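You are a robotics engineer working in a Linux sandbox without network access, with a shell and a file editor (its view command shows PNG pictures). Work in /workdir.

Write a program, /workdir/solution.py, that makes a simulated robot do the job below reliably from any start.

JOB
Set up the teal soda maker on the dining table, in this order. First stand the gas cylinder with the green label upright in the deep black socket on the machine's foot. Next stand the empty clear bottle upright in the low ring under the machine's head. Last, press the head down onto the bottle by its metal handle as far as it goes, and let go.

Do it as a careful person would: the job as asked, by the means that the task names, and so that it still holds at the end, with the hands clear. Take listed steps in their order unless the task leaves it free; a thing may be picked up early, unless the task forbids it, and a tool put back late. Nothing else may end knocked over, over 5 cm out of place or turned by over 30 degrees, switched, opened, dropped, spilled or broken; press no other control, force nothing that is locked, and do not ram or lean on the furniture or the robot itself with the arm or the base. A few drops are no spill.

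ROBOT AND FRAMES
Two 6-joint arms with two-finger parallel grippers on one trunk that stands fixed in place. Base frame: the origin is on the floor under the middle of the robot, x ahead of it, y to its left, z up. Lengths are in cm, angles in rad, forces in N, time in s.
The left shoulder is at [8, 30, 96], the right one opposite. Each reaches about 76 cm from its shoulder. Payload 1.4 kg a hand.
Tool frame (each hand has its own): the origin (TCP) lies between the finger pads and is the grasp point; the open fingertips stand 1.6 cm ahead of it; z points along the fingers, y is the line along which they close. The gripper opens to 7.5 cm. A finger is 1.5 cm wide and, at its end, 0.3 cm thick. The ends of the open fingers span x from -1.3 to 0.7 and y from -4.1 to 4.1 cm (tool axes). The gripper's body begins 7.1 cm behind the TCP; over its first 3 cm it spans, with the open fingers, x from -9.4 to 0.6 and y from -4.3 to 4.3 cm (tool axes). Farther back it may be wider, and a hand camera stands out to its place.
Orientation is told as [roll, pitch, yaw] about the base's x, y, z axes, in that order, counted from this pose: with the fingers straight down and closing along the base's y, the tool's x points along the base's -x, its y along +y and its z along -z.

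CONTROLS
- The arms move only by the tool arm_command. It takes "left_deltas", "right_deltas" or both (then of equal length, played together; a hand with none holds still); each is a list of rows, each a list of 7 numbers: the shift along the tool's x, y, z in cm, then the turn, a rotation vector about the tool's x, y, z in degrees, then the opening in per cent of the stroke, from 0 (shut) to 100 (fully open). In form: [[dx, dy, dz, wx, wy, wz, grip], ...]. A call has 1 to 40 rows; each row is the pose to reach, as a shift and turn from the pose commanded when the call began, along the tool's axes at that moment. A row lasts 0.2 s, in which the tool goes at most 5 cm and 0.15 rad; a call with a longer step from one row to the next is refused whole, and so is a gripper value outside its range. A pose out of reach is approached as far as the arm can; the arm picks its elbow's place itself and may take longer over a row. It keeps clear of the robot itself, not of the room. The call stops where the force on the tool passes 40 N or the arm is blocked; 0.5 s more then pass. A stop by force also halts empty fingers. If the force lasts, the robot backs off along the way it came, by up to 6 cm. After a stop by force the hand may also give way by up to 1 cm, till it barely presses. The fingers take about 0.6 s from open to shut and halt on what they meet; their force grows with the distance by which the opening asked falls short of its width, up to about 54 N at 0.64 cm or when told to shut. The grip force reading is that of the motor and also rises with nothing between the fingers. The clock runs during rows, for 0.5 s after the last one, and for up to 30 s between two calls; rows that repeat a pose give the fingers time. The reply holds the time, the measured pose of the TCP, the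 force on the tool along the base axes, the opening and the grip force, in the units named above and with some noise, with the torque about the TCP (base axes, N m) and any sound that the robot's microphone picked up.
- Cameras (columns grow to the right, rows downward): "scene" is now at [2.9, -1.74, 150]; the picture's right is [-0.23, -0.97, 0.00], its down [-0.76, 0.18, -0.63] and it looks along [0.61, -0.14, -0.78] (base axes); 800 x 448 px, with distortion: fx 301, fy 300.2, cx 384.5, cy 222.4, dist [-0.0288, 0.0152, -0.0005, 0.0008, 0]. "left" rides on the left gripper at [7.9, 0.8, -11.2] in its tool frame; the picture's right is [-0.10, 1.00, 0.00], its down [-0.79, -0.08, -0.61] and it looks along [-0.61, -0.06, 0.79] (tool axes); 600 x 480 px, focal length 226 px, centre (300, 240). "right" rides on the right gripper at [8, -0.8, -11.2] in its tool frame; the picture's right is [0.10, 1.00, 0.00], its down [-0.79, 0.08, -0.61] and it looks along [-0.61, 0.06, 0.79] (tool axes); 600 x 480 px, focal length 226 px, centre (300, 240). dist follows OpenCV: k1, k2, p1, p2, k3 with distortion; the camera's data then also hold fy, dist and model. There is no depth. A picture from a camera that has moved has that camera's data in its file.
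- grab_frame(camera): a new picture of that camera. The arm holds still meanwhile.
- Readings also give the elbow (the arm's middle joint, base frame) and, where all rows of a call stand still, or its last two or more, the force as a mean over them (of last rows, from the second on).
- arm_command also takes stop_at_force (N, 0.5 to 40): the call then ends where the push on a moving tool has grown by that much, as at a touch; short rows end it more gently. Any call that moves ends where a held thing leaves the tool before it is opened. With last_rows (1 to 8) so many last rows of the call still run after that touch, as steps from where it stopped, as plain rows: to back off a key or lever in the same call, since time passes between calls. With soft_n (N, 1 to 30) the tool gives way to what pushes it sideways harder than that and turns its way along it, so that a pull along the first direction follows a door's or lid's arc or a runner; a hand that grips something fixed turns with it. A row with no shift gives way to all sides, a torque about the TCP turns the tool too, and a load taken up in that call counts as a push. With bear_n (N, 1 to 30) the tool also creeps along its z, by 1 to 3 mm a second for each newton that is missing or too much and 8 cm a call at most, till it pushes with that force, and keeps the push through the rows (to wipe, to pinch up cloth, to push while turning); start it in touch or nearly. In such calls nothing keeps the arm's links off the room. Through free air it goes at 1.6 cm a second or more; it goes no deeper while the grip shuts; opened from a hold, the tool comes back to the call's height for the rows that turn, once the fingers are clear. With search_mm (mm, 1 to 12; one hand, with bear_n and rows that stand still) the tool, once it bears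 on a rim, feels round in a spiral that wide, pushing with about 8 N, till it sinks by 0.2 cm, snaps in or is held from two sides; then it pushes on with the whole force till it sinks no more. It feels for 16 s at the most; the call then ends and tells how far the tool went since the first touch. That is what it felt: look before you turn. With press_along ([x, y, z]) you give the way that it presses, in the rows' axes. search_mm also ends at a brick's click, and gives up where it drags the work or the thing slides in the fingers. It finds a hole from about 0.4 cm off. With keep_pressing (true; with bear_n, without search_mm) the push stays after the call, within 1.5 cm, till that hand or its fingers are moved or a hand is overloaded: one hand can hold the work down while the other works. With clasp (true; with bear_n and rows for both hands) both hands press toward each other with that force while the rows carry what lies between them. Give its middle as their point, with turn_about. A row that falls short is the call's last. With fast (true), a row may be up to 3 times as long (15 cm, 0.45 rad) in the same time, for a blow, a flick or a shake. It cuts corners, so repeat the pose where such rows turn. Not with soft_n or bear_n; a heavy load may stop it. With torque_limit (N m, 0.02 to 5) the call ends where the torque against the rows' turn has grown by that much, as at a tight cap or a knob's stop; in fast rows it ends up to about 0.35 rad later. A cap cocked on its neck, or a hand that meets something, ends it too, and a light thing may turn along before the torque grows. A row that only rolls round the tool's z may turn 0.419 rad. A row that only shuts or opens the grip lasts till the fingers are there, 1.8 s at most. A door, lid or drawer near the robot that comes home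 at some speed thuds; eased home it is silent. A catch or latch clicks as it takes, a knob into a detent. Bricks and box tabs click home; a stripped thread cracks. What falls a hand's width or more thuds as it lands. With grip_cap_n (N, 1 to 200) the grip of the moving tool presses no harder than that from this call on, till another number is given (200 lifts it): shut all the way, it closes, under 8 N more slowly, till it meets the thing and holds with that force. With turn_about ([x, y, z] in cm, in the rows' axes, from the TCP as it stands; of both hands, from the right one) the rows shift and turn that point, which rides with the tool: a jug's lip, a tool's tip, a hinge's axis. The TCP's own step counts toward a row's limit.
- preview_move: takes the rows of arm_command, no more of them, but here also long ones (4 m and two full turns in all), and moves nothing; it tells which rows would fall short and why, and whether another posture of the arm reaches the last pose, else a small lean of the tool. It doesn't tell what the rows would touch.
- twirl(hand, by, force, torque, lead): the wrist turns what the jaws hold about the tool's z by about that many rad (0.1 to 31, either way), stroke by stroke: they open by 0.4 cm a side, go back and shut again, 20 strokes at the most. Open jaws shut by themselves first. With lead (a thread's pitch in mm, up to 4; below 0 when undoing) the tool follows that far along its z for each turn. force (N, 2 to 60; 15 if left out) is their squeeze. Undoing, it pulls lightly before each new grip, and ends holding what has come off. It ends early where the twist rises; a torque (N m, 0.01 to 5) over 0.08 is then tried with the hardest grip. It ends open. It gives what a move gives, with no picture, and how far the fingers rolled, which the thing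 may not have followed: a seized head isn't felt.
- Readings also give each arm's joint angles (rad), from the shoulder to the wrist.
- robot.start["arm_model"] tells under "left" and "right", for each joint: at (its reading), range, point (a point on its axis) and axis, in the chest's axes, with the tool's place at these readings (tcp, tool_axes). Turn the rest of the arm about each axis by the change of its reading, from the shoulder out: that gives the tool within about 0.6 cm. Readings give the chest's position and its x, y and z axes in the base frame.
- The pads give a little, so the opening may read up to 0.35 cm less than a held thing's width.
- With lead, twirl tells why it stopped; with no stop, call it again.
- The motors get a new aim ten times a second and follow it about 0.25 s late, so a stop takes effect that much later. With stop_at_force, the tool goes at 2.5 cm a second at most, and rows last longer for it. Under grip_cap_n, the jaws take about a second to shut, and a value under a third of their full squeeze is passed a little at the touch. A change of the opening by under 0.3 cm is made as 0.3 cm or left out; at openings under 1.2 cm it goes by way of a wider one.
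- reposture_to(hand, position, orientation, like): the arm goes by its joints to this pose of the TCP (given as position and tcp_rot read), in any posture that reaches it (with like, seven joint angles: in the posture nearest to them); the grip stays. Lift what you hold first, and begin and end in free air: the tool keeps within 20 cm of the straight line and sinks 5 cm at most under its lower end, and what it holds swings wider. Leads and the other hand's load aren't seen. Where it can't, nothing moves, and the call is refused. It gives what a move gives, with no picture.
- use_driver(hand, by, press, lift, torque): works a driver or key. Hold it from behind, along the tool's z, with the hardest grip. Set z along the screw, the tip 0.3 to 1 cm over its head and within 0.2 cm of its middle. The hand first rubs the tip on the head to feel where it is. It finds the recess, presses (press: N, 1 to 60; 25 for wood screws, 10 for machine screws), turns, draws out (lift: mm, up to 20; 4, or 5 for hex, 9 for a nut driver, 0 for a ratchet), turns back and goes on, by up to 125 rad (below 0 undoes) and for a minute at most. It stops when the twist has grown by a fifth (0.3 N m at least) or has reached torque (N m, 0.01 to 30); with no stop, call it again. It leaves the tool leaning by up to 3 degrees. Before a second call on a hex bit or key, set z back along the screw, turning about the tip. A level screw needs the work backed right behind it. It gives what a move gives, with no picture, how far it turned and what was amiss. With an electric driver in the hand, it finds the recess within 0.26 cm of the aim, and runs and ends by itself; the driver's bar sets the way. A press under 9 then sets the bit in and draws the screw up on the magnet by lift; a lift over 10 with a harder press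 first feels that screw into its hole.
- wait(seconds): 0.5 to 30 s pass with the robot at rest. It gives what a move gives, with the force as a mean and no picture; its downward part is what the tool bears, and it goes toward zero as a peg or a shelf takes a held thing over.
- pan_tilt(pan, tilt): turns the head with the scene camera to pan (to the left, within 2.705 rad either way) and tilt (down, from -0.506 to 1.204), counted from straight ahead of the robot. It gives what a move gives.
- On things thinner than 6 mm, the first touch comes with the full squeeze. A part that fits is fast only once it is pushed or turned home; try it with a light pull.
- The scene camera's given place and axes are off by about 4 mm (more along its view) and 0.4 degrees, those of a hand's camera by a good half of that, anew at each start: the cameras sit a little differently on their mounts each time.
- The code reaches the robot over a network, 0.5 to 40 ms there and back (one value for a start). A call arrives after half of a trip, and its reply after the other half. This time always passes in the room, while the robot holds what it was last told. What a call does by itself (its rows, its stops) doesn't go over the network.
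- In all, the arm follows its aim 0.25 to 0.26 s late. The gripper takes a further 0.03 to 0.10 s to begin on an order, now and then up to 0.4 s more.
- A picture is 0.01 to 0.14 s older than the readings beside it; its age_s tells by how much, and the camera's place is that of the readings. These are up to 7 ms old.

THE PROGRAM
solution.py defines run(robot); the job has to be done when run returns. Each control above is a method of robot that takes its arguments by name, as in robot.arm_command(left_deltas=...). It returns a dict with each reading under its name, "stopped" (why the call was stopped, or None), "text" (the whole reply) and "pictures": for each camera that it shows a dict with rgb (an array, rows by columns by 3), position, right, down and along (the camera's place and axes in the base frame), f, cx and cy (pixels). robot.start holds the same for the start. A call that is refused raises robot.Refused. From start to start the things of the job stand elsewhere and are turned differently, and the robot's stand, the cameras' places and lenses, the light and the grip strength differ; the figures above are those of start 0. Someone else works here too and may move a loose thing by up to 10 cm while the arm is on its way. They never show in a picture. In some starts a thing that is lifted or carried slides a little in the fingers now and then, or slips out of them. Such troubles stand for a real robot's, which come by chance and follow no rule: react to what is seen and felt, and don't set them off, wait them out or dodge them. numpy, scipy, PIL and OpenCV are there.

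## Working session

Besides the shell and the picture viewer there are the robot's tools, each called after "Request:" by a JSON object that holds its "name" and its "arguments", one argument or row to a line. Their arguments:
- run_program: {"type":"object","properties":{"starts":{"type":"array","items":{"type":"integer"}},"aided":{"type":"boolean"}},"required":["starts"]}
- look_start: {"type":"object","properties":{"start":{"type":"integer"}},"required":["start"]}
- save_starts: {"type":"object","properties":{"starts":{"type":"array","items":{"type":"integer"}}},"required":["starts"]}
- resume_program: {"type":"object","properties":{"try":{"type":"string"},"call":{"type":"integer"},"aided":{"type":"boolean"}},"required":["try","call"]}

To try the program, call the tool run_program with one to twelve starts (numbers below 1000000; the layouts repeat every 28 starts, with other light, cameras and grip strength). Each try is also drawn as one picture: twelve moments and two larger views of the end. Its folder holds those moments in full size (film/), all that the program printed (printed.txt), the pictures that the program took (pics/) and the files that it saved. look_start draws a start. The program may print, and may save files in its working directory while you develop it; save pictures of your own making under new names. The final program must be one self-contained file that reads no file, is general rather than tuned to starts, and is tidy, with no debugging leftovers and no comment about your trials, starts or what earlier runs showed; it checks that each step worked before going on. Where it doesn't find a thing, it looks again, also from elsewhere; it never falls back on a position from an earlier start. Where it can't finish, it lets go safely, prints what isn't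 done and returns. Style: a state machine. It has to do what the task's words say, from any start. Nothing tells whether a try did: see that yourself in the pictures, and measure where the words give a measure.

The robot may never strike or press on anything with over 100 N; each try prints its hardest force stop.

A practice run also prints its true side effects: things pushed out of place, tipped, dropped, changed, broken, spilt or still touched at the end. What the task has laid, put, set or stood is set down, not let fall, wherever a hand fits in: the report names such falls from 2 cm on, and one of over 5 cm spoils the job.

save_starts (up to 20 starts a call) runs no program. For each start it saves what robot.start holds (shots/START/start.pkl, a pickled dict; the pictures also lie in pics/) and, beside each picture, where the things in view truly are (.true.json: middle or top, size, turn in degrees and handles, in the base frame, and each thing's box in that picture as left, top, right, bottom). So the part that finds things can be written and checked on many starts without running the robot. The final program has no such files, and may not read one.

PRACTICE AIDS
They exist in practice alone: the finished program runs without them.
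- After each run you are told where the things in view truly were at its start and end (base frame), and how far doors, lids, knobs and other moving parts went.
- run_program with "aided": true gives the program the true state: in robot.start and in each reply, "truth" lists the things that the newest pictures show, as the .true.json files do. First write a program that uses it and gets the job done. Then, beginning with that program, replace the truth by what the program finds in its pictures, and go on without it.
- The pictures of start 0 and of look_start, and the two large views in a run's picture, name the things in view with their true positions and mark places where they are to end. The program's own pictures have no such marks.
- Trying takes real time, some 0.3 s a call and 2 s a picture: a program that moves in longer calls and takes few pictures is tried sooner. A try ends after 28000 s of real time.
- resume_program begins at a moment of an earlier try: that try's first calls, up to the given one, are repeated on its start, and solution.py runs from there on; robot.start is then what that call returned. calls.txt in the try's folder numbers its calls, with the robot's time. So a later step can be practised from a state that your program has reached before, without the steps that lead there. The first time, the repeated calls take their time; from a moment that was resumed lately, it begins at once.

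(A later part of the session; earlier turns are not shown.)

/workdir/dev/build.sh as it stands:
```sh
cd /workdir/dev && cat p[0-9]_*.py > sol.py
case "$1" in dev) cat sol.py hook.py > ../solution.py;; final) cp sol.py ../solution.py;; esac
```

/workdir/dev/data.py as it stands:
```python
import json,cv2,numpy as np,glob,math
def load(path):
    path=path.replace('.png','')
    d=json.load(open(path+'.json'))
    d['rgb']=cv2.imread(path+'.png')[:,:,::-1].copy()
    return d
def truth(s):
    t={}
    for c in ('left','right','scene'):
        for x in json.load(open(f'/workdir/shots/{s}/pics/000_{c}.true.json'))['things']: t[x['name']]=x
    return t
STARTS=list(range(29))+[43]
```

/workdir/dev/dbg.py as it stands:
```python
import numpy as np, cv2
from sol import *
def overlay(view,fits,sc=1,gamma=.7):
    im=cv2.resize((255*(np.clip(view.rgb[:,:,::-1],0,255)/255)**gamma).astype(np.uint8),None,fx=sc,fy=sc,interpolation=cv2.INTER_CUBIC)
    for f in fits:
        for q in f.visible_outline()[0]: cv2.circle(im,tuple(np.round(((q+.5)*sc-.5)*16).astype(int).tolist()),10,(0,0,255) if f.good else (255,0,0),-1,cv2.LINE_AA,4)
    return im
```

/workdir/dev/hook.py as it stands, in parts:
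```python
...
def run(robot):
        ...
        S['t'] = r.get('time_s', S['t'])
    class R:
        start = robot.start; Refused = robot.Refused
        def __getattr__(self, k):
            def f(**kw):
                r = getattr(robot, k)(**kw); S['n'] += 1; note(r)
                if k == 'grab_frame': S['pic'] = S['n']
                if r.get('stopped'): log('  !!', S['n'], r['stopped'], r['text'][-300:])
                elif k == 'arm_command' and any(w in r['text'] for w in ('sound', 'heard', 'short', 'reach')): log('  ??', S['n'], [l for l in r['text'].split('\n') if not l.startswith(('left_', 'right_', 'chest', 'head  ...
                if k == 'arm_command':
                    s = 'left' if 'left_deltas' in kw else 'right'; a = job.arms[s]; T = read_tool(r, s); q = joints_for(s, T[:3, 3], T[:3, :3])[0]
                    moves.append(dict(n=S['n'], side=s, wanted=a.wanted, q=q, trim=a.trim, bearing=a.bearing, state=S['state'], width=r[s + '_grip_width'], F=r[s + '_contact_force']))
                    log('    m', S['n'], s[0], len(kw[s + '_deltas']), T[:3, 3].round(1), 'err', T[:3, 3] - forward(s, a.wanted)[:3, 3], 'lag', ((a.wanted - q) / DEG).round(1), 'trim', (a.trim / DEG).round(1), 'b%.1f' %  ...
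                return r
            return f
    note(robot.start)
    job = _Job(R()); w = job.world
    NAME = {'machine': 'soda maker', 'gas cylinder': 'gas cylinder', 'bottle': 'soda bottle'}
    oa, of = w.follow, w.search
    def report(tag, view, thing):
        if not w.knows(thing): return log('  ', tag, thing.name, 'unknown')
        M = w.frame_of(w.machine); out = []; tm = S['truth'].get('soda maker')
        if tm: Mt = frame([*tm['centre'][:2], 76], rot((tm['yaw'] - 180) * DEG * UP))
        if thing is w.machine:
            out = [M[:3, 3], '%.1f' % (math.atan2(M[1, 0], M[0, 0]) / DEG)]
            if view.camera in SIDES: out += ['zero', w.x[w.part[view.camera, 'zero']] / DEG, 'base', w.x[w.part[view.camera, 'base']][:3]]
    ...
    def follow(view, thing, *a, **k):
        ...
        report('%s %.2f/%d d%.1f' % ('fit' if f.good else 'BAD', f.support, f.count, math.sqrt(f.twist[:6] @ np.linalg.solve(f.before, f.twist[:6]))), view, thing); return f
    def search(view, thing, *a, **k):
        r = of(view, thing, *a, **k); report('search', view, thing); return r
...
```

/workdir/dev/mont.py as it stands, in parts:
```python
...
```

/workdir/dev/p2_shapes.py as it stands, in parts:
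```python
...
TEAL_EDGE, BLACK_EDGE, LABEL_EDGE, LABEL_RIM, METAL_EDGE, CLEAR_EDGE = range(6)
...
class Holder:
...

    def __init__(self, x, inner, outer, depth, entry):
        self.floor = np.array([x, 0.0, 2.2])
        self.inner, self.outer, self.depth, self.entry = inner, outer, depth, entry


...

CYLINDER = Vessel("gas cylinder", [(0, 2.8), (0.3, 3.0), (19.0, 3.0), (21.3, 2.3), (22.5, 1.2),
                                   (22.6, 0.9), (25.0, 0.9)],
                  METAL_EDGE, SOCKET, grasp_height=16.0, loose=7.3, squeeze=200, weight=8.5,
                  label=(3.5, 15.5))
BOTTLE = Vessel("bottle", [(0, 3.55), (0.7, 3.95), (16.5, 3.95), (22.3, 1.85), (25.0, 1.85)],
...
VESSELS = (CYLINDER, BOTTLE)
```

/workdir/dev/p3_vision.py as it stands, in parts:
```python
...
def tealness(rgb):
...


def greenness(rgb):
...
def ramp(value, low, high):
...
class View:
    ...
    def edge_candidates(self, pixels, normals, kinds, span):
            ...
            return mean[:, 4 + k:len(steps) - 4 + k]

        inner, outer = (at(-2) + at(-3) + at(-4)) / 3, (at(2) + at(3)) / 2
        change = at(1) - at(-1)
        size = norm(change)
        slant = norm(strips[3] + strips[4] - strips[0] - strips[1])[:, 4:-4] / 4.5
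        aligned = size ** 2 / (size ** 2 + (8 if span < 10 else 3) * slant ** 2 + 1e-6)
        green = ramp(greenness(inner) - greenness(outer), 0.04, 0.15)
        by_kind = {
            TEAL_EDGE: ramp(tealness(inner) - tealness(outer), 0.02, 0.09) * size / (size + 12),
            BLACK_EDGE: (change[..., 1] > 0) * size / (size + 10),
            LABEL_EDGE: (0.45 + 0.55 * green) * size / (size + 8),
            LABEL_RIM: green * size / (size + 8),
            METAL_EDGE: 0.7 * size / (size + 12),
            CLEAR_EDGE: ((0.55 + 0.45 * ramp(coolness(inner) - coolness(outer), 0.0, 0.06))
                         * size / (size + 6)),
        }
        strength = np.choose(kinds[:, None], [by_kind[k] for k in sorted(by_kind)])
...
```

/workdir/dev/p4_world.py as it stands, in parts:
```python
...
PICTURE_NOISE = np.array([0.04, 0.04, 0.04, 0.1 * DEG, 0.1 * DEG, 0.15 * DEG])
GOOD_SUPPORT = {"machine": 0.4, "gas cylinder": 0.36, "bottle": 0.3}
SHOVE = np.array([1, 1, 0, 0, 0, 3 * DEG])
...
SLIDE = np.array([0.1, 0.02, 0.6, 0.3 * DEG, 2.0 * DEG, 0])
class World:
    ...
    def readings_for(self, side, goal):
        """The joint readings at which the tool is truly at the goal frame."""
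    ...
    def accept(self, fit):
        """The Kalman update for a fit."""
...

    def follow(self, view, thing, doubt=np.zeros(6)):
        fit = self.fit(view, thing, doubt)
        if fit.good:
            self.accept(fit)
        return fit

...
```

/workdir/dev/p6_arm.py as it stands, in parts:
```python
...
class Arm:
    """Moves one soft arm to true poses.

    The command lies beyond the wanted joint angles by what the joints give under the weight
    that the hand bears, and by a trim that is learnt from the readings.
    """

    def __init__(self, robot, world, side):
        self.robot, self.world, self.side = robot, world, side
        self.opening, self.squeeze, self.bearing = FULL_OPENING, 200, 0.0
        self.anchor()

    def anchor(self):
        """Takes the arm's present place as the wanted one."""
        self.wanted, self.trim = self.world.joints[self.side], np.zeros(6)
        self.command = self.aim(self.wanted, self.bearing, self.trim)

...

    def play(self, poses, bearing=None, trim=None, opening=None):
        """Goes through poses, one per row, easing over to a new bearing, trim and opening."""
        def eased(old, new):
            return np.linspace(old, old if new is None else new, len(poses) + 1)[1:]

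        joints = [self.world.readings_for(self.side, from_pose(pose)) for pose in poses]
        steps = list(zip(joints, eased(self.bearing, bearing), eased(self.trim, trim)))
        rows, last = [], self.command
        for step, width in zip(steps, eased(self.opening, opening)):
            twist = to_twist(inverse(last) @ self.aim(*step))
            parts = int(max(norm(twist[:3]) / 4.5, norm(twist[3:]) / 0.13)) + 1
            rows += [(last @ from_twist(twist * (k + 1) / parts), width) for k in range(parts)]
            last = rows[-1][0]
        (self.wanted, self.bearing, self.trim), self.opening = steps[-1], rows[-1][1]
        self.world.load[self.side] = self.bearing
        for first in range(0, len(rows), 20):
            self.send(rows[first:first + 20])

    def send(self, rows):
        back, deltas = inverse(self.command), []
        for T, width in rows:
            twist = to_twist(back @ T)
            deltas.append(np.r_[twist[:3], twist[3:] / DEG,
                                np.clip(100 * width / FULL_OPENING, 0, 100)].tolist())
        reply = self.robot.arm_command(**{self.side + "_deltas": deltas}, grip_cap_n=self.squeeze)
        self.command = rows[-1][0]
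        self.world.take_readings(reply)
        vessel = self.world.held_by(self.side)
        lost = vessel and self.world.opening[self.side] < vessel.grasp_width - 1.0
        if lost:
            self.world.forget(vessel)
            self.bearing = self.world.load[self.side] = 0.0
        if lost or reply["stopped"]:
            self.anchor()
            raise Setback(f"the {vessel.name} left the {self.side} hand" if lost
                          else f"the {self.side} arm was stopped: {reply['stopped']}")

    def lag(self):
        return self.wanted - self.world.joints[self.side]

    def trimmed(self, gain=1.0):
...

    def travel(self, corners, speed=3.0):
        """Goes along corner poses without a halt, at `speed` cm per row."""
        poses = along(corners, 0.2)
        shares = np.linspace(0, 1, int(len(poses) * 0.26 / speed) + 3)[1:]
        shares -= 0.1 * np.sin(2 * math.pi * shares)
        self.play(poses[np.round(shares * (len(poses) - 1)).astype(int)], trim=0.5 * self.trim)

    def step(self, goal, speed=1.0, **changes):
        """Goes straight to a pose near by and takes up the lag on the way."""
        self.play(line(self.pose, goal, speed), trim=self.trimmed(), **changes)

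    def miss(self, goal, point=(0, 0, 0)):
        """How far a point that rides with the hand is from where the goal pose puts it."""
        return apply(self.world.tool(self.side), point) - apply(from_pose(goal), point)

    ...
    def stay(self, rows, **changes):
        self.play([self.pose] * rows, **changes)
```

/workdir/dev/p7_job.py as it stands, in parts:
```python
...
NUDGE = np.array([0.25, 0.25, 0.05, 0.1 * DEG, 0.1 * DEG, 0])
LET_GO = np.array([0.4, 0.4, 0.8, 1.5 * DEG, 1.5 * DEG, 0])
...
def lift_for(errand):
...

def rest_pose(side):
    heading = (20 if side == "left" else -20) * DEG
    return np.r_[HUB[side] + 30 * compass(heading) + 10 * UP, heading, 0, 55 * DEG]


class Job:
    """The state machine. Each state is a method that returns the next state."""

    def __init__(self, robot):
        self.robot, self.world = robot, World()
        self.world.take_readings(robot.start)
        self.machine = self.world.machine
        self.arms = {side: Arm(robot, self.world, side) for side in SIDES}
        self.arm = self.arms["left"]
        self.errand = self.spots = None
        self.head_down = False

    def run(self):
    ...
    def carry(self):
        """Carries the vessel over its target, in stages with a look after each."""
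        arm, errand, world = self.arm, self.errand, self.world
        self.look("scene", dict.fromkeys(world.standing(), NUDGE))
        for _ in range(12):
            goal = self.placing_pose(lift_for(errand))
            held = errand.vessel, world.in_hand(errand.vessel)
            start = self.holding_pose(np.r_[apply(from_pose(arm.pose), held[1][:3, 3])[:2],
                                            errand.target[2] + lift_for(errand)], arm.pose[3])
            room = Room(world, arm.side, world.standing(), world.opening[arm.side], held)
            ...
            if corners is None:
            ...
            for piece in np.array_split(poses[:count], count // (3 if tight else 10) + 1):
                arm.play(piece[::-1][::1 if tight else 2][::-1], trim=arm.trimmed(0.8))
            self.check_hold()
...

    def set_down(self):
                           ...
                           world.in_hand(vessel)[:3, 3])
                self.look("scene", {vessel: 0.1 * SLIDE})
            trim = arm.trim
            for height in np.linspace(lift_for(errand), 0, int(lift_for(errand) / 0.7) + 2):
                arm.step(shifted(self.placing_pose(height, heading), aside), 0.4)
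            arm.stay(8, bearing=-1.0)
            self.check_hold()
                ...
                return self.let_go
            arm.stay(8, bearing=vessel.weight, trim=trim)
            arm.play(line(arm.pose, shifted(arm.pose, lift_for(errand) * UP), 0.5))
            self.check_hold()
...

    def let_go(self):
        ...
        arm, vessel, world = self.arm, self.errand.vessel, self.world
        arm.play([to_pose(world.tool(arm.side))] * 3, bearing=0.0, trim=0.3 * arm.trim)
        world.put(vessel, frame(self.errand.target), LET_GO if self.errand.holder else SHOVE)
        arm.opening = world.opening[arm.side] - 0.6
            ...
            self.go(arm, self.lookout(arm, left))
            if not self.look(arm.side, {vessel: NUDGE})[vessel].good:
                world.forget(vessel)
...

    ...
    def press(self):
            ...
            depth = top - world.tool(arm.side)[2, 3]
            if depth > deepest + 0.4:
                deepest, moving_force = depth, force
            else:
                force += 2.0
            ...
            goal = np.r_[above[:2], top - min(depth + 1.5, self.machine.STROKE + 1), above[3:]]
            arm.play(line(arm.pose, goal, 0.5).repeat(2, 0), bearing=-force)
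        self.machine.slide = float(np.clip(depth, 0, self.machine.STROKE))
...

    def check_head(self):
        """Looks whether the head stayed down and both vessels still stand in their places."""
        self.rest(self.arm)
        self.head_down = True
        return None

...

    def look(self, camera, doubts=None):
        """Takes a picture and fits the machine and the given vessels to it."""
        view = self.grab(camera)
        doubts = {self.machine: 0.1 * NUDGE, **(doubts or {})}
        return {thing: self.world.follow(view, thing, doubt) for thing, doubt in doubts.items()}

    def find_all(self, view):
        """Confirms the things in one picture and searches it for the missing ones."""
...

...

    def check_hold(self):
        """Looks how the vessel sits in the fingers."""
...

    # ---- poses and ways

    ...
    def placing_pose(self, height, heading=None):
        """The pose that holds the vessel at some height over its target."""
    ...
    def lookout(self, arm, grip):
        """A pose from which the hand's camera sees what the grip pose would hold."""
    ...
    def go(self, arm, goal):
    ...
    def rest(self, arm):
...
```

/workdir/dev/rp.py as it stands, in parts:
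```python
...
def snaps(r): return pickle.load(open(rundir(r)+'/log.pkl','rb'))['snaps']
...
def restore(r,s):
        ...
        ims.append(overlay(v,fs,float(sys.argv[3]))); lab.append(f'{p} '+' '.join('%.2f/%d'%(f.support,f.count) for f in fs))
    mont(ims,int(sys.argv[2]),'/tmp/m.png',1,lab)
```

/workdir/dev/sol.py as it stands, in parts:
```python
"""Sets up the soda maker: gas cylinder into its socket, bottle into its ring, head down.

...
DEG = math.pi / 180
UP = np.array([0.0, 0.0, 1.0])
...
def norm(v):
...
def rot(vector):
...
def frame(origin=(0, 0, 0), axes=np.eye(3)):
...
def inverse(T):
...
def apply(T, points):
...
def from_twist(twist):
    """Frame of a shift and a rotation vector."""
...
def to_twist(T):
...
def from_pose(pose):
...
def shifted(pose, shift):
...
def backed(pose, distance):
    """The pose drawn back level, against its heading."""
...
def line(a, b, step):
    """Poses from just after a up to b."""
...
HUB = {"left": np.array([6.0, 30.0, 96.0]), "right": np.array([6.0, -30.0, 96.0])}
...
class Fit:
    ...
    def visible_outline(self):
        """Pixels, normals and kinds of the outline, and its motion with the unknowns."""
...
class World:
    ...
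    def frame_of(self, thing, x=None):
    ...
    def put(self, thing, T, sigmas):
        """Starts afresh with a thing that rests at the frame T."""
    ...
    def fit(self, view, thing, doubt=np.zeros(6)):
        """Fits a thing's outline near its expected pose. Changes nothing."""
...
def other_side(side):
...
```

```bash
cd /workdir/runs/007_start0 && grep '^    m' log.txt | awk '($2>=61 && $2<=70) || ($2>=147 && $2<=170) || ($2>=198)' | sed 's/  */ /g' | cut -c1-175
```

```text
 m 61 r 1 [ 72. -13.4 92.2] err [0.05 0.03 0. ] lag [ 0. -0.1 0.1 0.1 -0.1 -0.1] trim [-0.2 0.9 -0.9 0.7 0.2 0.1] b0.0 w 7.5 F [-3.3, 0.1, 0.9]
 m 62 r 4 [ 72. -13.4 92.1] err [ 0.01 -0.02 -0.06] lag [ 0.1 -0.2 0.5 -0.6 -0.3 -0.1] trim [-0.2 0.9 -0.9 0.7 0.2 0.1] b0.0 w 6.01 F [3.4, 0.9, 0.8]
 m 63 r 3 [ 72. -13.4 92.1] err [ 0.01 -0.04 -0.1 ] lag [ 0.1 -0.2 0.6 -0.8 -0.2 -0.2] trim [-0.2 0.9 -0.9 0.7 0.2 0.1] b0.0 w 5.95 F [-6.0, -0.9, 0.3]
 m 64 r 8 [ 72.1 -13.4 92.6] err [0.15 0.01 0.35] lag [ 0.1 -0.1 0.7 -0.4 -0.2 -0.1] trim [-0.2 0.9 -0.9 0.7 0.2 0.1] b7.7 w 5.95 F [4.8, 1.1, -6.5]
 m 65 r 8 [ 72. -13.4 94.5] err [ 0.03 0.05 -2.92] lag [ 0. -2.6 -0. 0.2 -0.2 -0.1] trim [-0.2 0.9 -0.9 0.7 0.2 0.1] b8.5 w 5.95 F [-9.5, -2.6, -13.1]
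 m 66 r 1 [ 72. -13.5 97.6] err [-0.03 -0.09 0.09] lag [ 0.1 0.1 0.1 -0.3 0.1 -0. ] trim [-0.2 -1.7 -0.9 0.9 -0. -0. ] b8.5 w 5.95 F [6.6, 0.9, -11.4]
 m 69 r 1 [ 72. -13.5 97.7] err [ 0.15 -0.02 0.33] lag [-0. -0.4 1.5 -1.2 0.3 0.2] trim [-0.2 -1.6 -0.8 0.6 0. -0.1] b8.5 w 5.95 F [12.4, 4.4, -8.1]
 m 70 r 4 [ 65.6 -15. 97.4] err [-0.14 0.02 0.1 ] lag [ 0. 0.3 0. -0.6 -0.2 -0.2] trim [-0.2 -1.9 0.3 -0.4 0.3 0.1] b8.5 w 5.95 F [14.8, 4.2, -9.3]
 m 147 l 1 [ 52.6 21.2 101.9] err [0.26 0.13 0.4 ] lag [-0.1 -0. 1.1 -1.2 -0.2 -0.2] trim [ 0.1 -0.4 -0.5 1.7 -0.1 0. ] b1.3 w 3.61 F [2.6, -1.5, 0.5]
 m 148 l 4 [ 53.5 17. 101.9] err [-0.47 -0.19 0.33] lag [ 0.2 1.1 -0.6 -0.3 0.2 0.4] trim [ 0. -0.4 0.4 0.8 -0.3 -0.1] b1.3 w 3.61 F [-2.5, 1.3, 1.3]
 m 149 l 4 [ 55.4 13.9 101.7] err [-0.07 0.13 0.01] lag [-0.1 0.3 -0.4 0.4 -0.2 0. ] trim [ 0.2 0.5 -0.1 0.5 -0.1 0.2] b1.3 w 3.61 F [-3.9, -1.3, 0.1]
 m 150 l 4 [ 57.2 10.7 102. ] err [0.16 0.23 0.23] lag [-0.2 0.1 0. 0.3 -0.2 -0.1] trim [ 0.1 0.7 -0.5 0.8 -0.3 0.2] b1.3 w 3.61 F [-6.0, 1.3, -1.5]
 m 152 l 2 [ 57.6 9.6 101.8] err [-0.08 -0.06 0. ] lag [-0.2 -0.2 -0.1 0.7 1.1 0.5] trim [-0.1 0.8 -0.5 1.1 -0.5 0.2] b1.3 w 3.61 F [-4.7, 1.6, -2.0]
 m 153 l 1 [ 57.6 9.7 101.6] err [ 0.02 -0.01 -0.21] lag [ 0.1 -0.2 0.1 -0.3 -0.1 -0.5] trim [-0.3 0.6 -0.6 1.8 0.5 0.7] b1.3 w 3.61 F [-3.6, 1.0, -1.4]
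 m 154 l 1 [ 57.6 9.7 101.6] err [ 0.02 -0. -0.19] lag [ 0. -0.2 0.2 -0.5 -0. -0.3] trim [-0.2 0.4 -0.5 1.4 0.4 0.2] b1.3 w 3.61 F [-1.9, 0.5, -1.4]
 m 155 l 1 [ 57.6 9.7 101.6] err [ 0.02 -0. -0.18] lag [ 0. -0.2 0.2 -0.5 -0. -0.3] trim [-0.2 0.3 -0.3 1. 0.4 -0.1] b1.3 w 3.61 F [-2.8, 0.9, -2.2]
 m 156 l 1 [ 57.7 9.7 101.7] err [ 0.04 -0.02 -0.1 ] lag [ 0. -0.2 0.3 -0.3 -0. 0.3] trim [-0.2 0.1 -0.1 0.5 0.4 -0.5] b1.3 w 3.61 F [0.8, 0.3, -0.7]
 m 157 l 3 [ 58.2 8.5 102.4] err [-0.03 0.2 0.54] lag [ 0. 1. -0.7 0.6 -1. 0.5] trim [-0.2 -0.1 0.1 0.2 0.4 -0.3] b1.3 w 3.61 F [-1.9, 0.6, -2.4]
 m 158 l 3 [ 58.8 7. 102.1] err [0.03 0.03 0.17] lag [-0.1 0.1 -0.2 0.7 0.1 0.2] trim [-0.2 0.7 -0.4 0.7 -0.4 0.1] b1.3 w 3.61 F [-7.6, 1.8, -2.2]
 m 159 l 3 [ 59.3 5.6 102. ] err [-0.06 0.03 0.04] lag [-0.1 0. -0. 0. 0.4 -0.1] trim [-0.2 0.8 -0.6 1.3 -0.3 0.3] b1.3 w 3.61 F [-1.1, 1.4, -1.4]
 m 160 l 3 [ 60. 4.2 102.1] err [0.04 0.03 0.01] lag [ 0. 0.1 -0.1 0.2 -0.3 0.4] trim [-0.3 0.8 -0.7 1.3 -0. 0.2] b1.3 w 3.61 F [-6.1, 1.6, -1.5]
 m 161 l 3 [ 60.4 2.8 102.2] err [-0.06 -0.02 0.03] lag [ 0. 0.1 0.1 -0.4 0. -0.2] trim [-0.3 0.9 -0.7 1.4 -0.3 0.5] b1.3 w 3.61 F [-10.3, 2.3, -1.4]
 m 162 l 2 [ 60.9 1.9 102.3] err [0.02 0.04 0.1 ] lag [-0.1 -0.1 0.2 -0. 0.2 0.1] trim [-0.3 0.9 -0.7 1.1 -0.2 0.4] b1.3 w 3.61 F [-13.2, 2.8, -2.4]
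 m 163 l 2 [ 61.3 0.9 102.3] err [-0.02 -0.04 0.05] lag [ 0. 0.1 -0.2 0.2 -0.2 0.5] trim [-0.3 0.9 -0.5 1.1 -0.1 0.5] b1.3 w 3.61 F [-13.6, 3.6, -3.7]
 m 165 l 2 [ 61.4 0.6 101.5] err [ 0.19 -0.34 -0.7 ] lag [ 0.3 -1.6 1.9 -1.3 0.2 -1. ] trim [-0.3 1. -0.7 1.3 -0.2 1. ] b1.3 w 3.61 F [14.2, -2.8, 2.1]
 m 166 l 1 [ 61.1 0.8 101.5] err [-0.12 -0.2 -0.68] lag [ 0.2 -0.4 -0.5 0.2 0.1 -0.4] trim [-0. -0.6 1.2 0.1 -0. 0. ] b1.3 w 3.61 F [12.3, -1.2, -0.8]
 m 167 l 1 [ 61.2 1.1 101.5] err [-0.01 0.08 -0.71] lag [-0.1 -0.4 -0.6 0.4 0.1 0.1] trim [ 0.2 -1. 0.7 0.3 0. -0.4] b1.3 w 3.61 F [-1.3, -0.7, -4.0]
 m 168 l 1 [ 61.2 1. 102.5] err [-0.06 0.05 0.34] lag [-0.1 0.4 -0.2 0.4 0.1 0.6] trim [ 0.1 -1.4 0.1 0.7 0.2 -0.3] b1.3 w 3.61 F [7.5, -2.5, -1.2]
 m 169 l 1 [ 61.1 1. 102.4] err [-0.12 0.04 0.25] lag [-0. 0.4 -0.1 -0.3 0.1 0.1] trim [ 0. -1. -0.2 1.1 0.3 0.3] b1.3 w 3.61 F [4.4, -0.9, -2.1]
 m 170 l 1 [ 61.1 1. 102.4] err [-0.11 0.02 0.22] lag [-0. 0.3 0. -0.3 0.1 0.1] trim [ 0. -0.7 -0.2 0.8 0.4 0.4] b1.3 w 3.61 F [-1.9, 1.0, -1.4]
 m 198 l 8 [ 53.8 7.2 119.3] err [ 0.25 -0.12 0.3 ] lag [ 0.1 -0.4 0.5 1.8 0. 0.2] trim [-0.4 0.4 0. -0.1 -0.1 0.1] b-2.0 w 0.0 F [4.4, -0.1, 5.4]
 m 199 l 6 [ 53.8 7.2 118.6] err [ 0.24 -0.08 0.78] lag [ 0.1 -0.1 1. 1.1 -0.3 -0.7] trim [-0.4 0.4 0. -0.1 -0.1 0.1] b-4.0 w 0.0 F [2.7, -0.2, 6.6]
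 m 200 l 4 [ 53.8 7.2 117.9] err [ 0.27 -0.11 0.73] lag [ 0.1 -0.3 1.4 0.5 -0.3 -0.6] trim [-0.4 0.4 0. -0.1 -0.1 0.1] b-4.0 w 0.0 F [2.9, -0.1, 7.2]
 m 201 l 4 [ 53.8 7.2 117.1] err [ 0.26 -0.12 0.7 ] lag [ 0.1 -0.5 1.8 0. 0. -0.6] trim [-0.4 0.4 0. -0.1 -0.1 0.1] b-4.0 w 0.0 F [3.5, 0.3, 7.9]
 m 202 l 4 [ 53.8 7.2 116.4] err [ 0.24 -0.09 0.81] lag [ 0.1 -0.2 1.4 0.5 -0.2 -0.6] trim [-0.4 0.4 0. -0.1 -0.1 0.1] b-4.0 w 0.0 F [4.1, 1.2, 6.8]
 m 203 l 4 [ 53.8 7.2 115.7] err [ 0.25 -0.11 0.69] lag [ 0.1 -0.3 1.4 0.3 -0.1 -0.6] trim [-0.4 0.4 0. -0.1 -0.1 0.1] b-4.0 w 0.0 F [2.9, 0.1, 7.6]
 m 204 l 4 [ 53.8 7.2 115. ] err [ 0.26 -0.11 0.77] lag [ 0.1 -0.2 1.3 0.6 -0.2 -0.6] trim [-0.4 0.4 0. -0.1 -0.1 0.1] b-4.0 w 0.0 F [2.8, -0.1, 7.2]
 m 205 l 4 [ 53.8 7.2 114.4] err [ 0.25 -0.12 0.88] lag [ 0.1 -0.2 1.6 0.3 -0.1 -0.6] trim [-0.4 0.4 0. -0.1 -0.1 0.1] b-4.0 w 0.0 F [3.4, 0.8, 7.4]
 m 206 l 4 [ 53.8 7.2 113.9] err [ 0.23 -0.11 1.02] lag [ 0.1 -0. 1.5 0.5 -0.1 -0.6] trim [-0.4 0.4 0. -0.1 -0.1 0.1] b-4.0 w 0.0 F [2.3, 0.1, 7.0]
 m 207 l 2 [ 53.8 7.2 113.4] err [ 0.24 -0.09 0.96] lag [ 0.1 0. 1.2 0.8 -0.2 -0.6] trim [-0.4 0.4 0. -0.1 -0.1 0.1] b-4.0 w 0.0 F [3.5, -0.4, 6.0]
 m 208 l 4 [ 53.8 7.2 113.1] err [ 0.26 -0.1 1.12] lag [ 0.1 0.1 1.3 0.9 -0.2 -0.6] trim [-0.4 0.4 0. -0.1 -0.1 0.1] b-4.0 w 0.0 F [2.9, -0.4, 7.0]
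 m 209 l 2 [ 53.8 7.2 111.9] err [ 0.24 -0.11 0.3 ] lag [ 0.1 0.1 -0.1 1.4 -0.8 0. ] trim [-0.4 0.4 0. -0.1 -0.1 0.1] b-6.0 w 0.0 F [2.0, 0.1, 7.8]
 m 210 l 6 [ 53.8 7.2 111. ] err [ 0.24 -0.12 0.51] lag [ 0.2 0.2 0.4 0.7 -0.9 0.2] trim [-0.4 0.4 0. -0.1 -0.1 0.1] b-6.0 w 0.0 F [0.3, 0.6, 6.9]
 m 211 l 4 [ 53.8 7.2 110. ] err [ 0.25 -0.07 0.54] lag [ 0.1 0.2 0.4 0.6 -0.9 0.2] trim [-0.4 0.4 0. -0.1 -0.1 0.1] b-6.0 w 0.0 F [1.3, 0.0, 7.2]
 m 212 l 4 [ 53.8 7.2 109.1] err [ 0.24 -0.09 0.56] lag [ 0.1 0.4 0.2 0.7 -1. 0.2] trim [-0.4 0.4 0. -0.1 -0.1 0.1] b-6.0 w 0.0 F [0.3, -0.8, 8.2]
 m 213 l 4 [ 53.8 7.2 108.2] err [ 0.25 -0.1 0.57] lag [ 0.1 0.3 0.4 0.4 -0.9 0.2] trim [-0.4 0.4 0. -0.1 -0.1 0.1] b-6.0 w 0.0 F [-0.3, 0.7, 7.3]
 m 214 l 4 [ 53.8 7.2 107.3] err [ 0.23 -0.1 0.58] lag [ 0.1 0.4 0.3 0.6 -0.9 0.2] trim [-0.4 0.4 0. -0.1 -0.1 0.1] b-6.0 w 0.0 F [0.1, 0.1, 7.1]
 m 215 l 4 [ 53.8 7.2 106.4] err [ 0.26 -0.08 0.48] lag [ 0.1 0.1 0.5 0.4 -0.6 0.2] trim [-0.4 0.4 0. -0.1 -0.1 0.1] b-6.0 w 0.0 F [-0.1, 0.3, 6.9]
 m 216 l 2 [ 53.8 7.2 106.4] err [ 0.26 -0.08 0.47] lag [ 0.1 0.1 0.5 0.4 -0.6 0.2] trim [-0.4 0.4 0. -0.1 -0.1 0.1] b-6.0 w 0.0 F [0.9, 0.6, 7.8]
 m 217 l 2 [ 53.8 7.2 106.2] err [ 0.25 -0.09 0.3 ] lag [ 0.1 0.1 0.4 -0. -0.7 -0.5] trim [-0.4 0.4 0. -0.1 -0.1 0.1] b-8.0 w 0.0 F [0.4, 0.8, 10.7]
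 m 218 l 2 [ 53.8 7.2 106.2] err [ 0.23 -0.08 0.28] lag [ 0.1 0.1 0.3 0.3 -0.6 -0. ] trim [-0.4 0.4 0. -0.1 -0.1 0.1] b-10.0 w 0.0 F [1.9, 0.6, 11.3]
 m 219 l 2 [ 53.8 7.2 106.2] err [ 0.26 -0.08 0.25] lag [ 0.1 -0. 0.7 -0.7 -0.6 -0.3] trim [-0.4 0.4 0. -0.1 -0.1 0.1] b-12.0 w 0.0 F [1.4, 0.8, 13.6]
 m 220 l 2 [ 53.8 7.2 106. ] err [ 0.23 -0.1 0.14] lag [ 0.1 -0. 0.5 -0.7 -0.7 -0.4] trim [-0.4 0.4 0. -0.1 -0.1 0.1] b-14.0 w 0.0 F [0.2, 0.7, 15.7]
 m 221 l 2 [ 53.7 7.2 106. ] err [ 0.21 -0.09 0.11] lag [ 0.1 0. 0.1 0.2 -0.8 -0.1] trim [-0.4 0.4 0. -0.1 -0.1 0.1] b-16.0 w 0.0 F [1.7, 0.9, 18.1]
 m 222 l 2 [ 53.7 7.2 105.9] err [ 0.2 -0.1 0.04] lag [ 0.2 0. 0.2 -0.4 -0.9 -0.1] trim [-0.4 0.4 0. -0.1 -0.1 0.1] b-18.0 w 0.0 F [0.6, 0.8, 18.4]
 m 223 l 2 [ 53.7 7.2 105.9] err [ 0.2 -0.1 0.03] lag [ 0.2 0. 0.1 -0.4 -0.9 -0.1] trim [-0.4 0.4 0. -0.1 -0.1 0.1] b-18.0 w 0.0 F [-0.7, 0.5, 18.2]
 m 224 l 2 [ 53.6 7.2 105.7] err [ 0.12 -0.06 -0.15] lag [ 0.1 -0.1 -0.3 0.4 -0.8 0.7] trim [-0.4 0.4 0. -0.1 -0.1 0.1] b-20.0 w 0.0 F [-0.9, 0.4, 19.5]
 m 225 l 2 [ 53.7 7.2 105.6] err [ 0.17 -0.08 -0.33] lag [ 0.1 -0.3 -0.1 -0.3 -0.9 0.5] trim [-0.4 0.4 0. -0.1 -0.1 0.1] b-22.0 w 0.0 F [-0.5, 0.8, 21.7]
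 m 226 l 2 [ 53.8 7.2 105.2] err [ 0.24 -0.05 -0.68] lag [ 0.1 -0.6 0.1 -1.3 -0.9 -0.1] trim [-0.4 0.4 0. -0.1 -0.1 0.1] b-24.0 w 0.0 F [-0.3, -0.7, 23.1]
 m 227 l 2 [ 53.8 7.2 105.2] err [ 0.23 -0.09 -0.67] lag [ 0.1 -0.6 0.1 -1.3 -0.9 -0.1] trim [-0.4 0.4 0. -0.1 -0.1 0.1] b-24.0 w 0.0 F [0.2, -0.9, 23.0]
 m 228 l 2 [ 53.7 7.2 105.2] err [ 0.19 -0.12 -0.69] lag [ 0.2 -0.6 -0.2 -0.2 -1. 0.7] trim [-0.4 0.4 0. -0.1 -0.1 0.1] b-26.0 w 0.0 F [4.4, 0.6, 26.3]
 m 229 l 2 [ 53.7 7.2 105.1] err [ 0.19 -0.11 -0.72] lag [ 0.2 -0.6 -0.2 -0.5 -1. 0.7] trim [-0.4 0.4 0. -0.1 -0.1 0.1] b-28.0 w 0.0 F [2.5, 0.8, 27.8]
 m 230 l 2 [ 53.7 7.2 105.1] err [ 0.21 -0.11 -0.78] lag [ 0.2 -0.6 -0.1 -1. -1.1 0.4] trim [-0.4 0.4 0. -0.1 -0.1 0.1] b-30.0 w 0.0 F [0.1, -0.1, 29.1]
 m 231 l 2 [ 53.7 7.2 105. ] err [ 0.2 -0.11 -0.82] lag [ 0.2 -0.7 0.2 -1.8 -0.9 0. ] trim [-0.4 0.4 0. -0.1 -0.1 0.1] b-32.0 w 0.0 F [-3.5, 1.1, 30.2]
 m 232 l 2 [ 53.7 7.2 105. ] err [ 0.2 -0.1 -0.82] lag [ 0.2 -0.6 -0. -1.8 -1.2 0.1] trim [-0.4 0.4 0. -0.1 -0.1 0.1] b-34.0 w 0.0 F [-1.9, -0.4, 31.8]
 m 233 l 8 [ 53.8 7.2 106.4] err [ 0.23 -0.08 0.56] lag [ 0.1 0.1 0.6 0.7 -0.1 -0.6] trim [-0.4 0.4 0. -0.1 -0.1 0.1] b0.0 w 0.0 F [0.5, 0.7, 0.3]
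 m 234 l 5 [ 53.7 7.2 106.9] err [ 0.15 -0.04 -1.2 ] lag [ 0. -1.1 -0.5 0. -0.1 -0.4] trim [-0.2 0.2 0. -0. -0.1 0.1] b0.0 w 0.0 F [3.4, -0.5, -2.3]
 m 235 l 20 [ 37.6 33.6 105.5] err [ 3.02 -5.51 0.02] lag [ 8.8 4.4 -7.2 11.8 6.4 -7.3] trim [-0.1 0.1 0. -0. -0. 0. ] b0.0 w 0.0 F [-0.3, -0.9, -1.4]
 m 236 l 7 [ 34.6 38.9 105.4] err [ 0. -0.24 -0.12] lag [ 0.3 0.1 -0.3 0.1 0.2 -0.3] trim [-0.1 0.1 0. -0. -0. 0. ] b0.0 w 0.0 F [-2.6, -0.8, -3.0]
```

```bash
cd /workdir/dev && cat > t7.py <<'E'
from rp import *
r='007_start0'; S=snaps(r); ims=[]
for p,n in ((52,'gas cylinder'),(54,'gas cylinder'),(122,'gas cylinder'),(191,'gas cylinder'),(2,'gas cylinder'),(146,'gas cylinder'),(7,'bottle'),(131,'bottle')):
    s=[s for s in S if s['pic']==p][-1]; w,v,th=restore(r,s); t=s['truth'][{'bottle':'soda bottle'}.get(n,n)]
    M=w.frame_of(w.machine); w.put(th[n],frame(apply(M,np.array(t['centre'])-[53,1,88.5])),np.array([.05,.05,0,0,0,0]))
    f=w.fit(v,th[n]); px=f.visible_outline()[0]; print(p,f.support,f.twist)
    a=np.maximum(px.min(0)-12,0).astype(int); b=(px.max(0)+12).astype(int); sc=760/(b-a)[1]
    f.twist[:]=0 if p in(2,146) else f.twist
    im=overlay(v,[f],sc)[int(a[1]*sc):int(b[1]*sc),int(a[0]*sc):int(b[0]*sc)]; ims.append(cv2.resize(im,(im.shape[1],760)))
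cv2.imwrite('/tmp/m.png',np.hstack(ims))
E
python3 t7.py
```

```text
52 0.5184870093911612 [0.38 0.32 0.07 0.   0.   0.01 0.17 0.02]
54 0.5735534519436133 [ 0.22 -0.03  0.33  0.   -0.01 -0.    0.19  0.02]
122 0.27907518232899575 [ 0.02 -0.02  0.    0.    0.   -0.    0.   -0.  ]
191 0.38955843468054135 [ 0.21 -0.01  0.21 -0.   -0.01 -0.    0.71  0.1 ]
2 0.47552562772509654 [ 0.44  0.01  0.18  0.   -0.    0.   -0.03 -0.  ]
146 0.25690359374635124 [ 0.27 -0.03  0.03 -0.   -0.   -0.    0.39  0.02]
7 0.42976176387008175 [-0.09 -0.35  0.25  0.    0.01 -0.    0.63  0.05]
131 0.42499294375285274 [-0.28 -0.02  0.19 -0.   -0.    0.    0.16  0.03]
```

View /tmp/m.png

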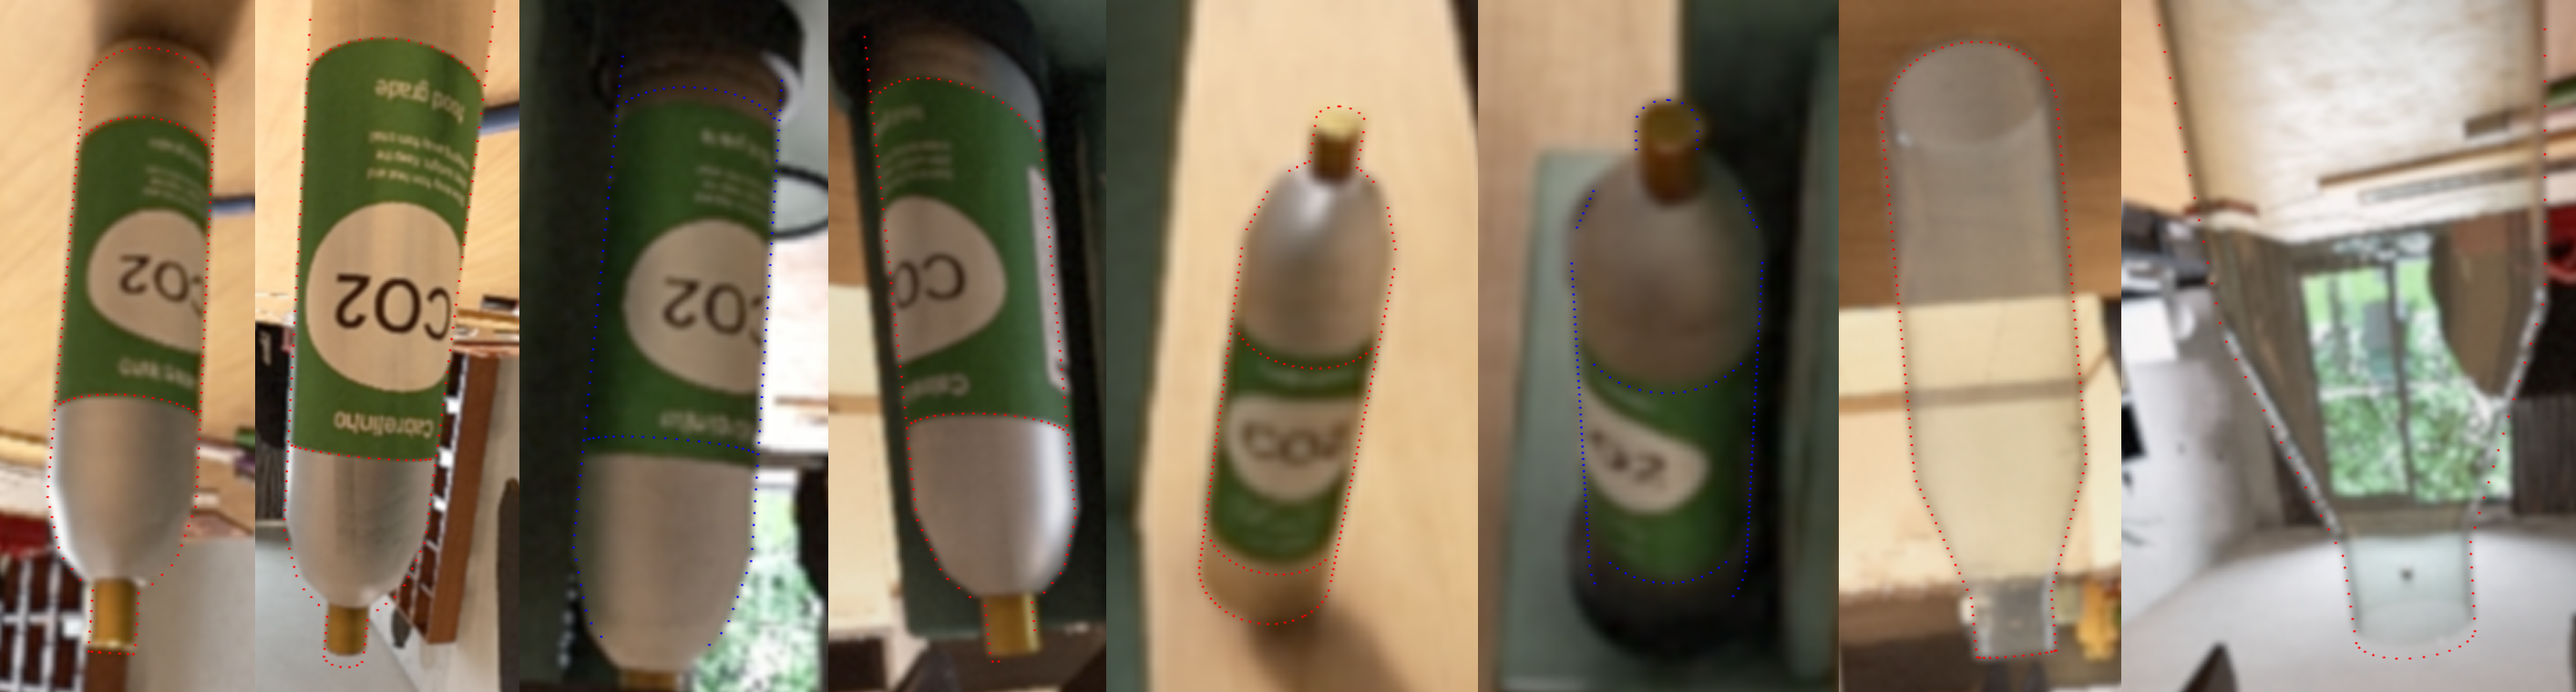

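```bash
cd /workdir/dev && cat > ed.py <<'E'
def ed(f,*pairs):
    s=open('/workdir/dev/'+f).read()
    for a,b in zip(pairs[::2],pairs[1::2]):
        if isinstance(a,tuple):
            i=s.index(a[0]); j=s.index(a[1],i); s=s[:i]+b+s[j:]
        else:
            assert s.count(a)==1,(f,s.count(a),a); s=s.replace(a,b)
    open('/workdir/dev/'+f,'w').write(s)
E
python3 - <<'E'
from ed import ed
ed('p2_shapes.py','(19.0, 3.0), (21.3, 2.3), (22.5, 1.2),\n                                   (22.6, 0.9)','(18.5, 3.0), (20.4, 2.6), (21.8, 1.85),\n                                   (22.6, 0.9)','label=(3.5, 15.5)','label=(4.0, 16.0)')
ed('p3_vision.py','''        by_kind = {
            TEAL_EDGE: ramp(tealness(inner) - tealness(outer), 0.02, 0.09) * size / (size + 12),''','''        teal = ramp(tealness(inner) + greenness(inner) - tealness(outer) - greenness(outer),
                    0.01, 0.09)
        by_kind = {
            TEAL_EDGE: (0.25 + 0.75 * teal) * size / (size + 12),''')
ed('p4_world.py',('    def follow(self','    def search('),'''    def follow(self, view, thing, doubt=np.zeros(6), mishap=None):
        """Fits a thing and takes the fit in. The wider doubt of a `mishap` is used only where
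        it explains the picture clearly better."""
        fit = self.fit(view, thing, doubt)
        if mishap is not None:
            wider = self.fit(view, thing, mishap)
            if wider.good and (wider.support - fit.support) * wider.count > 3 + 0.02 * fit.count:
                fit = wider
        if fit.good:
            self.accept(fit)
        return fit

''','"machine": 0.4,','"machine": 0.33,')
ed('p6_arm.py',('    The command lies','    def __init__'),'''    The command lies beyond the wanted joint angles by what the joints give under the weight
    that the hand bears, by their friction in the way that they last moved, and by a trim.
    Friction and trim are learnt from the readings.
    """

''','''        self.anchor()

    def anchor''','''        self.friction = np.array([0.15, 0.5, 0.4, 0.3, 0.2, 0.2]) * DEG
        self.anchor()

    def anchor''','''        self.wanted, self.trim = self.world.joints[self.side], np.zeros(6)
''','''        self.wanted = self.world.joints[self.side]
        self.trim, self.way = np.zeros(6), np.zeros(6)
''',('    def play(self','    def send('),'''    def play(self, poses, bearing=None, opening=None, learn=True):
        """Goes through poses, one per row, and eases over to a new bearing and opening.
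        Unless the hand touches something, what it then lags is learnt for the next move."""
        def eased(old, new):
            return np.linspace(old, old if new is None else new, len(poses) + 1)[1:]

        rows, last, way_before = [], self.command, self.way
        reached = self.world.joints[self.side] if learn else self.wanted
        for pose, self.bearing, self.opening in zip(poses, eased(self.bearing, bearing),
                                                    eased(self.opening, opening)):
            self.wanted = self.world.readings_for(self.side, from_pose(pose))
            moves = np.abs(self.wanted - reached) > 0.15 * DEG
            self.way = np.where(moves, np.sign(self.wanted - reached), self.way)
            reached = np.where(moves, self.wanted, reached)
            aim = self.aim(self.wanted, self.bearing, self.trim + self.way * self.friction)
            twist = to_twist(inverse(last) @ aim)
            parts = int(max(norm(twist[:3]) / 4.5, norm(twist[3:]) / 0.13)) + 1
            rows += [(last @ from_twist(twist * (k + 1) / parts), self.opening)
                     for k in range(parts)]
            last = aim
        self.world.load[self.side] = self.bearing
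        for first in range(0, len(rows), 40):
            self.send(rows[first:first + 40])
        if learn:
            lag = np.clip(self.wanted - self.world.joints[self.side], -3 * DEG, 3 * DEG)
            turned = self.way * way_before < 0
            more = np.clip(0.25 * lag * self.way * turned, -self.friction, 1.5 * DEG - self.friction)
            self.friction = self.friction + more
            self.trim = np.clip(self.trim + 0.75 * lag - more * self.way, -8 * DEG, 8 * DEG)

''',('    def lag(self','    def travel('),'',', trim=0.5 * self.trim)',')',
('    def step(self','    def miss('),'''    def step(self, goal, speed=1.0, **changes):
        """Goes straight to a pose near by."""
        self.play(line(self.pose, goal, speed), **changes)

''','self.play([self.pose] * rows, **changes)','self.play([self.pose] * rows, learn=False, **changes)')
ed('p2_shapes.py','weight=8.5','weight=9.3')
ed('p7_job.py',('def rest_pose','class Job'),'''def rest_pose(side):
    """A pose out of the other arm's way, from which the hand's camera sees the work."""
    out = 1 if side == "left" else -1
    return np.r_[HUB[side] + [29, 6 * out, 9], -40 * DEG * out, 0, 50 * DEG]


''',"[::-1], trim=arm.trimmed(0.8))","[::-1])",
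'''                self.look("scene", {vessel: 0.1 * SLIDE})
            trim = arm.trim
            for height in np.linspace(lift_for(errand), 0, int(lift_for(errand) / 0.7) + 2):
                arm.step(shifted(self.placing_pose(height, heading), aside), 0.4)
''','''                self.check_hold("scene")
                self.check_hold(other_side(arm.side))
            trim = arm.trim
            for height in np.linspace(lift_for(errand), 0, int(lift_for(errand) / 0.7) + 2):
                arm.step(shifted(self.placing_pose(height, heading), aside), 0.4, learn=height > 0)
''','''            arm.stay(8, bearing=vessel.weight, trim=trim)
''','''            arm.trim = trim
            arm.stay(8, bearing=vessel.weight)
''',", bearing=0.0, trim=0.3 * arm.trim)",", bearing=0.0, learn=False)",
'''world.put(vessel, frame(self.errand.target), LET_GO if self.errand.holder else SHOVE)''','''world.put(vessel, frame(self.errand.target), NUDGE)''',
'''            if not self.look(arm.side, {vessel: NUDGE})[vessel].good:''','''            if not self.look(arm.side, {vessel: NUDGE}, LET_GO)[vessel].good:''',
'''            if depth > deepest + 0.4:
                deepest, moving_force = depth, force
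            else:''','''            if deepest + 0.4 < depth < self.machine.STROKE:
                deepest, moving_force = depth, force
            else:''',".repeat(2, 0), bearing=-force)",".repeat(2, 0), bearing=-force, learn=False)",
'''        self.rest(self.arm)
        self.head_down''','''        arm = self.arm
        self.go(arm, self.lookout(arm, shifted(backed(arm.pose, 8), -12 * UP)))
        self.look(arm.side, dict.fromkeys(VESSELS, 0.5 * NUDGE), LET_GO)
        self.head_down''',
'def look(self, camera, doubts=None):','def look(self, camera, doubts=None, mishap=None):',
('        doubts = {self.machine: 0.1','    def find_all'),'''        self.world.follow(view, self.machine, 0.1 * NUDGE)
        return {vessel: self.world.follow(view, vessel, doubt, mishap)
                for vessel, doubt in (doubts or {}).items()}

''',('    def check_hold','    # ---- poses'),'''    def check_hold(self, camera=None):
        """Looks how the vessel sits in the fingers."""
        self.look(camera or self.arm.side, {self.errand.vessel: 0.1 * SLIDE}, SLIDE)

''')
ed('hook.py',"'w', r[s + '_grip_width'], 'F', r[s + '_contact_force'])","'w', r[s + '_grip_width'], 'Fz', r[s + '_contact_force'][2], extra())",
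"    class R:","""    def extra():
        tm = S['truth'].get('soda maker')
        if not tm: return ''
        if S['state'] == 'press': return S['fresh'].get('soda maker head', {}).get('now'), S['fresh'].get('soda maker', {}).get('centre')
        t = job.errand and S['fresh'].get(NAME[job.errand.vessel.name])
        return 'T %s %s' % (apply(inverse(frame([*tm['centre'][:2], 88.5], rot((tm['yaw'] - 180) * DEG * UP))), t['centre']).round(1), t.get('tilt')) if t else ''
    class R:""","'trim', (a.trim / DEG).round(1), ","")
E
sh build.sh dev; python3 -c "import sys; sys.path.insert(0,'/workdir'); import solution"
```

```text
(no output)
```

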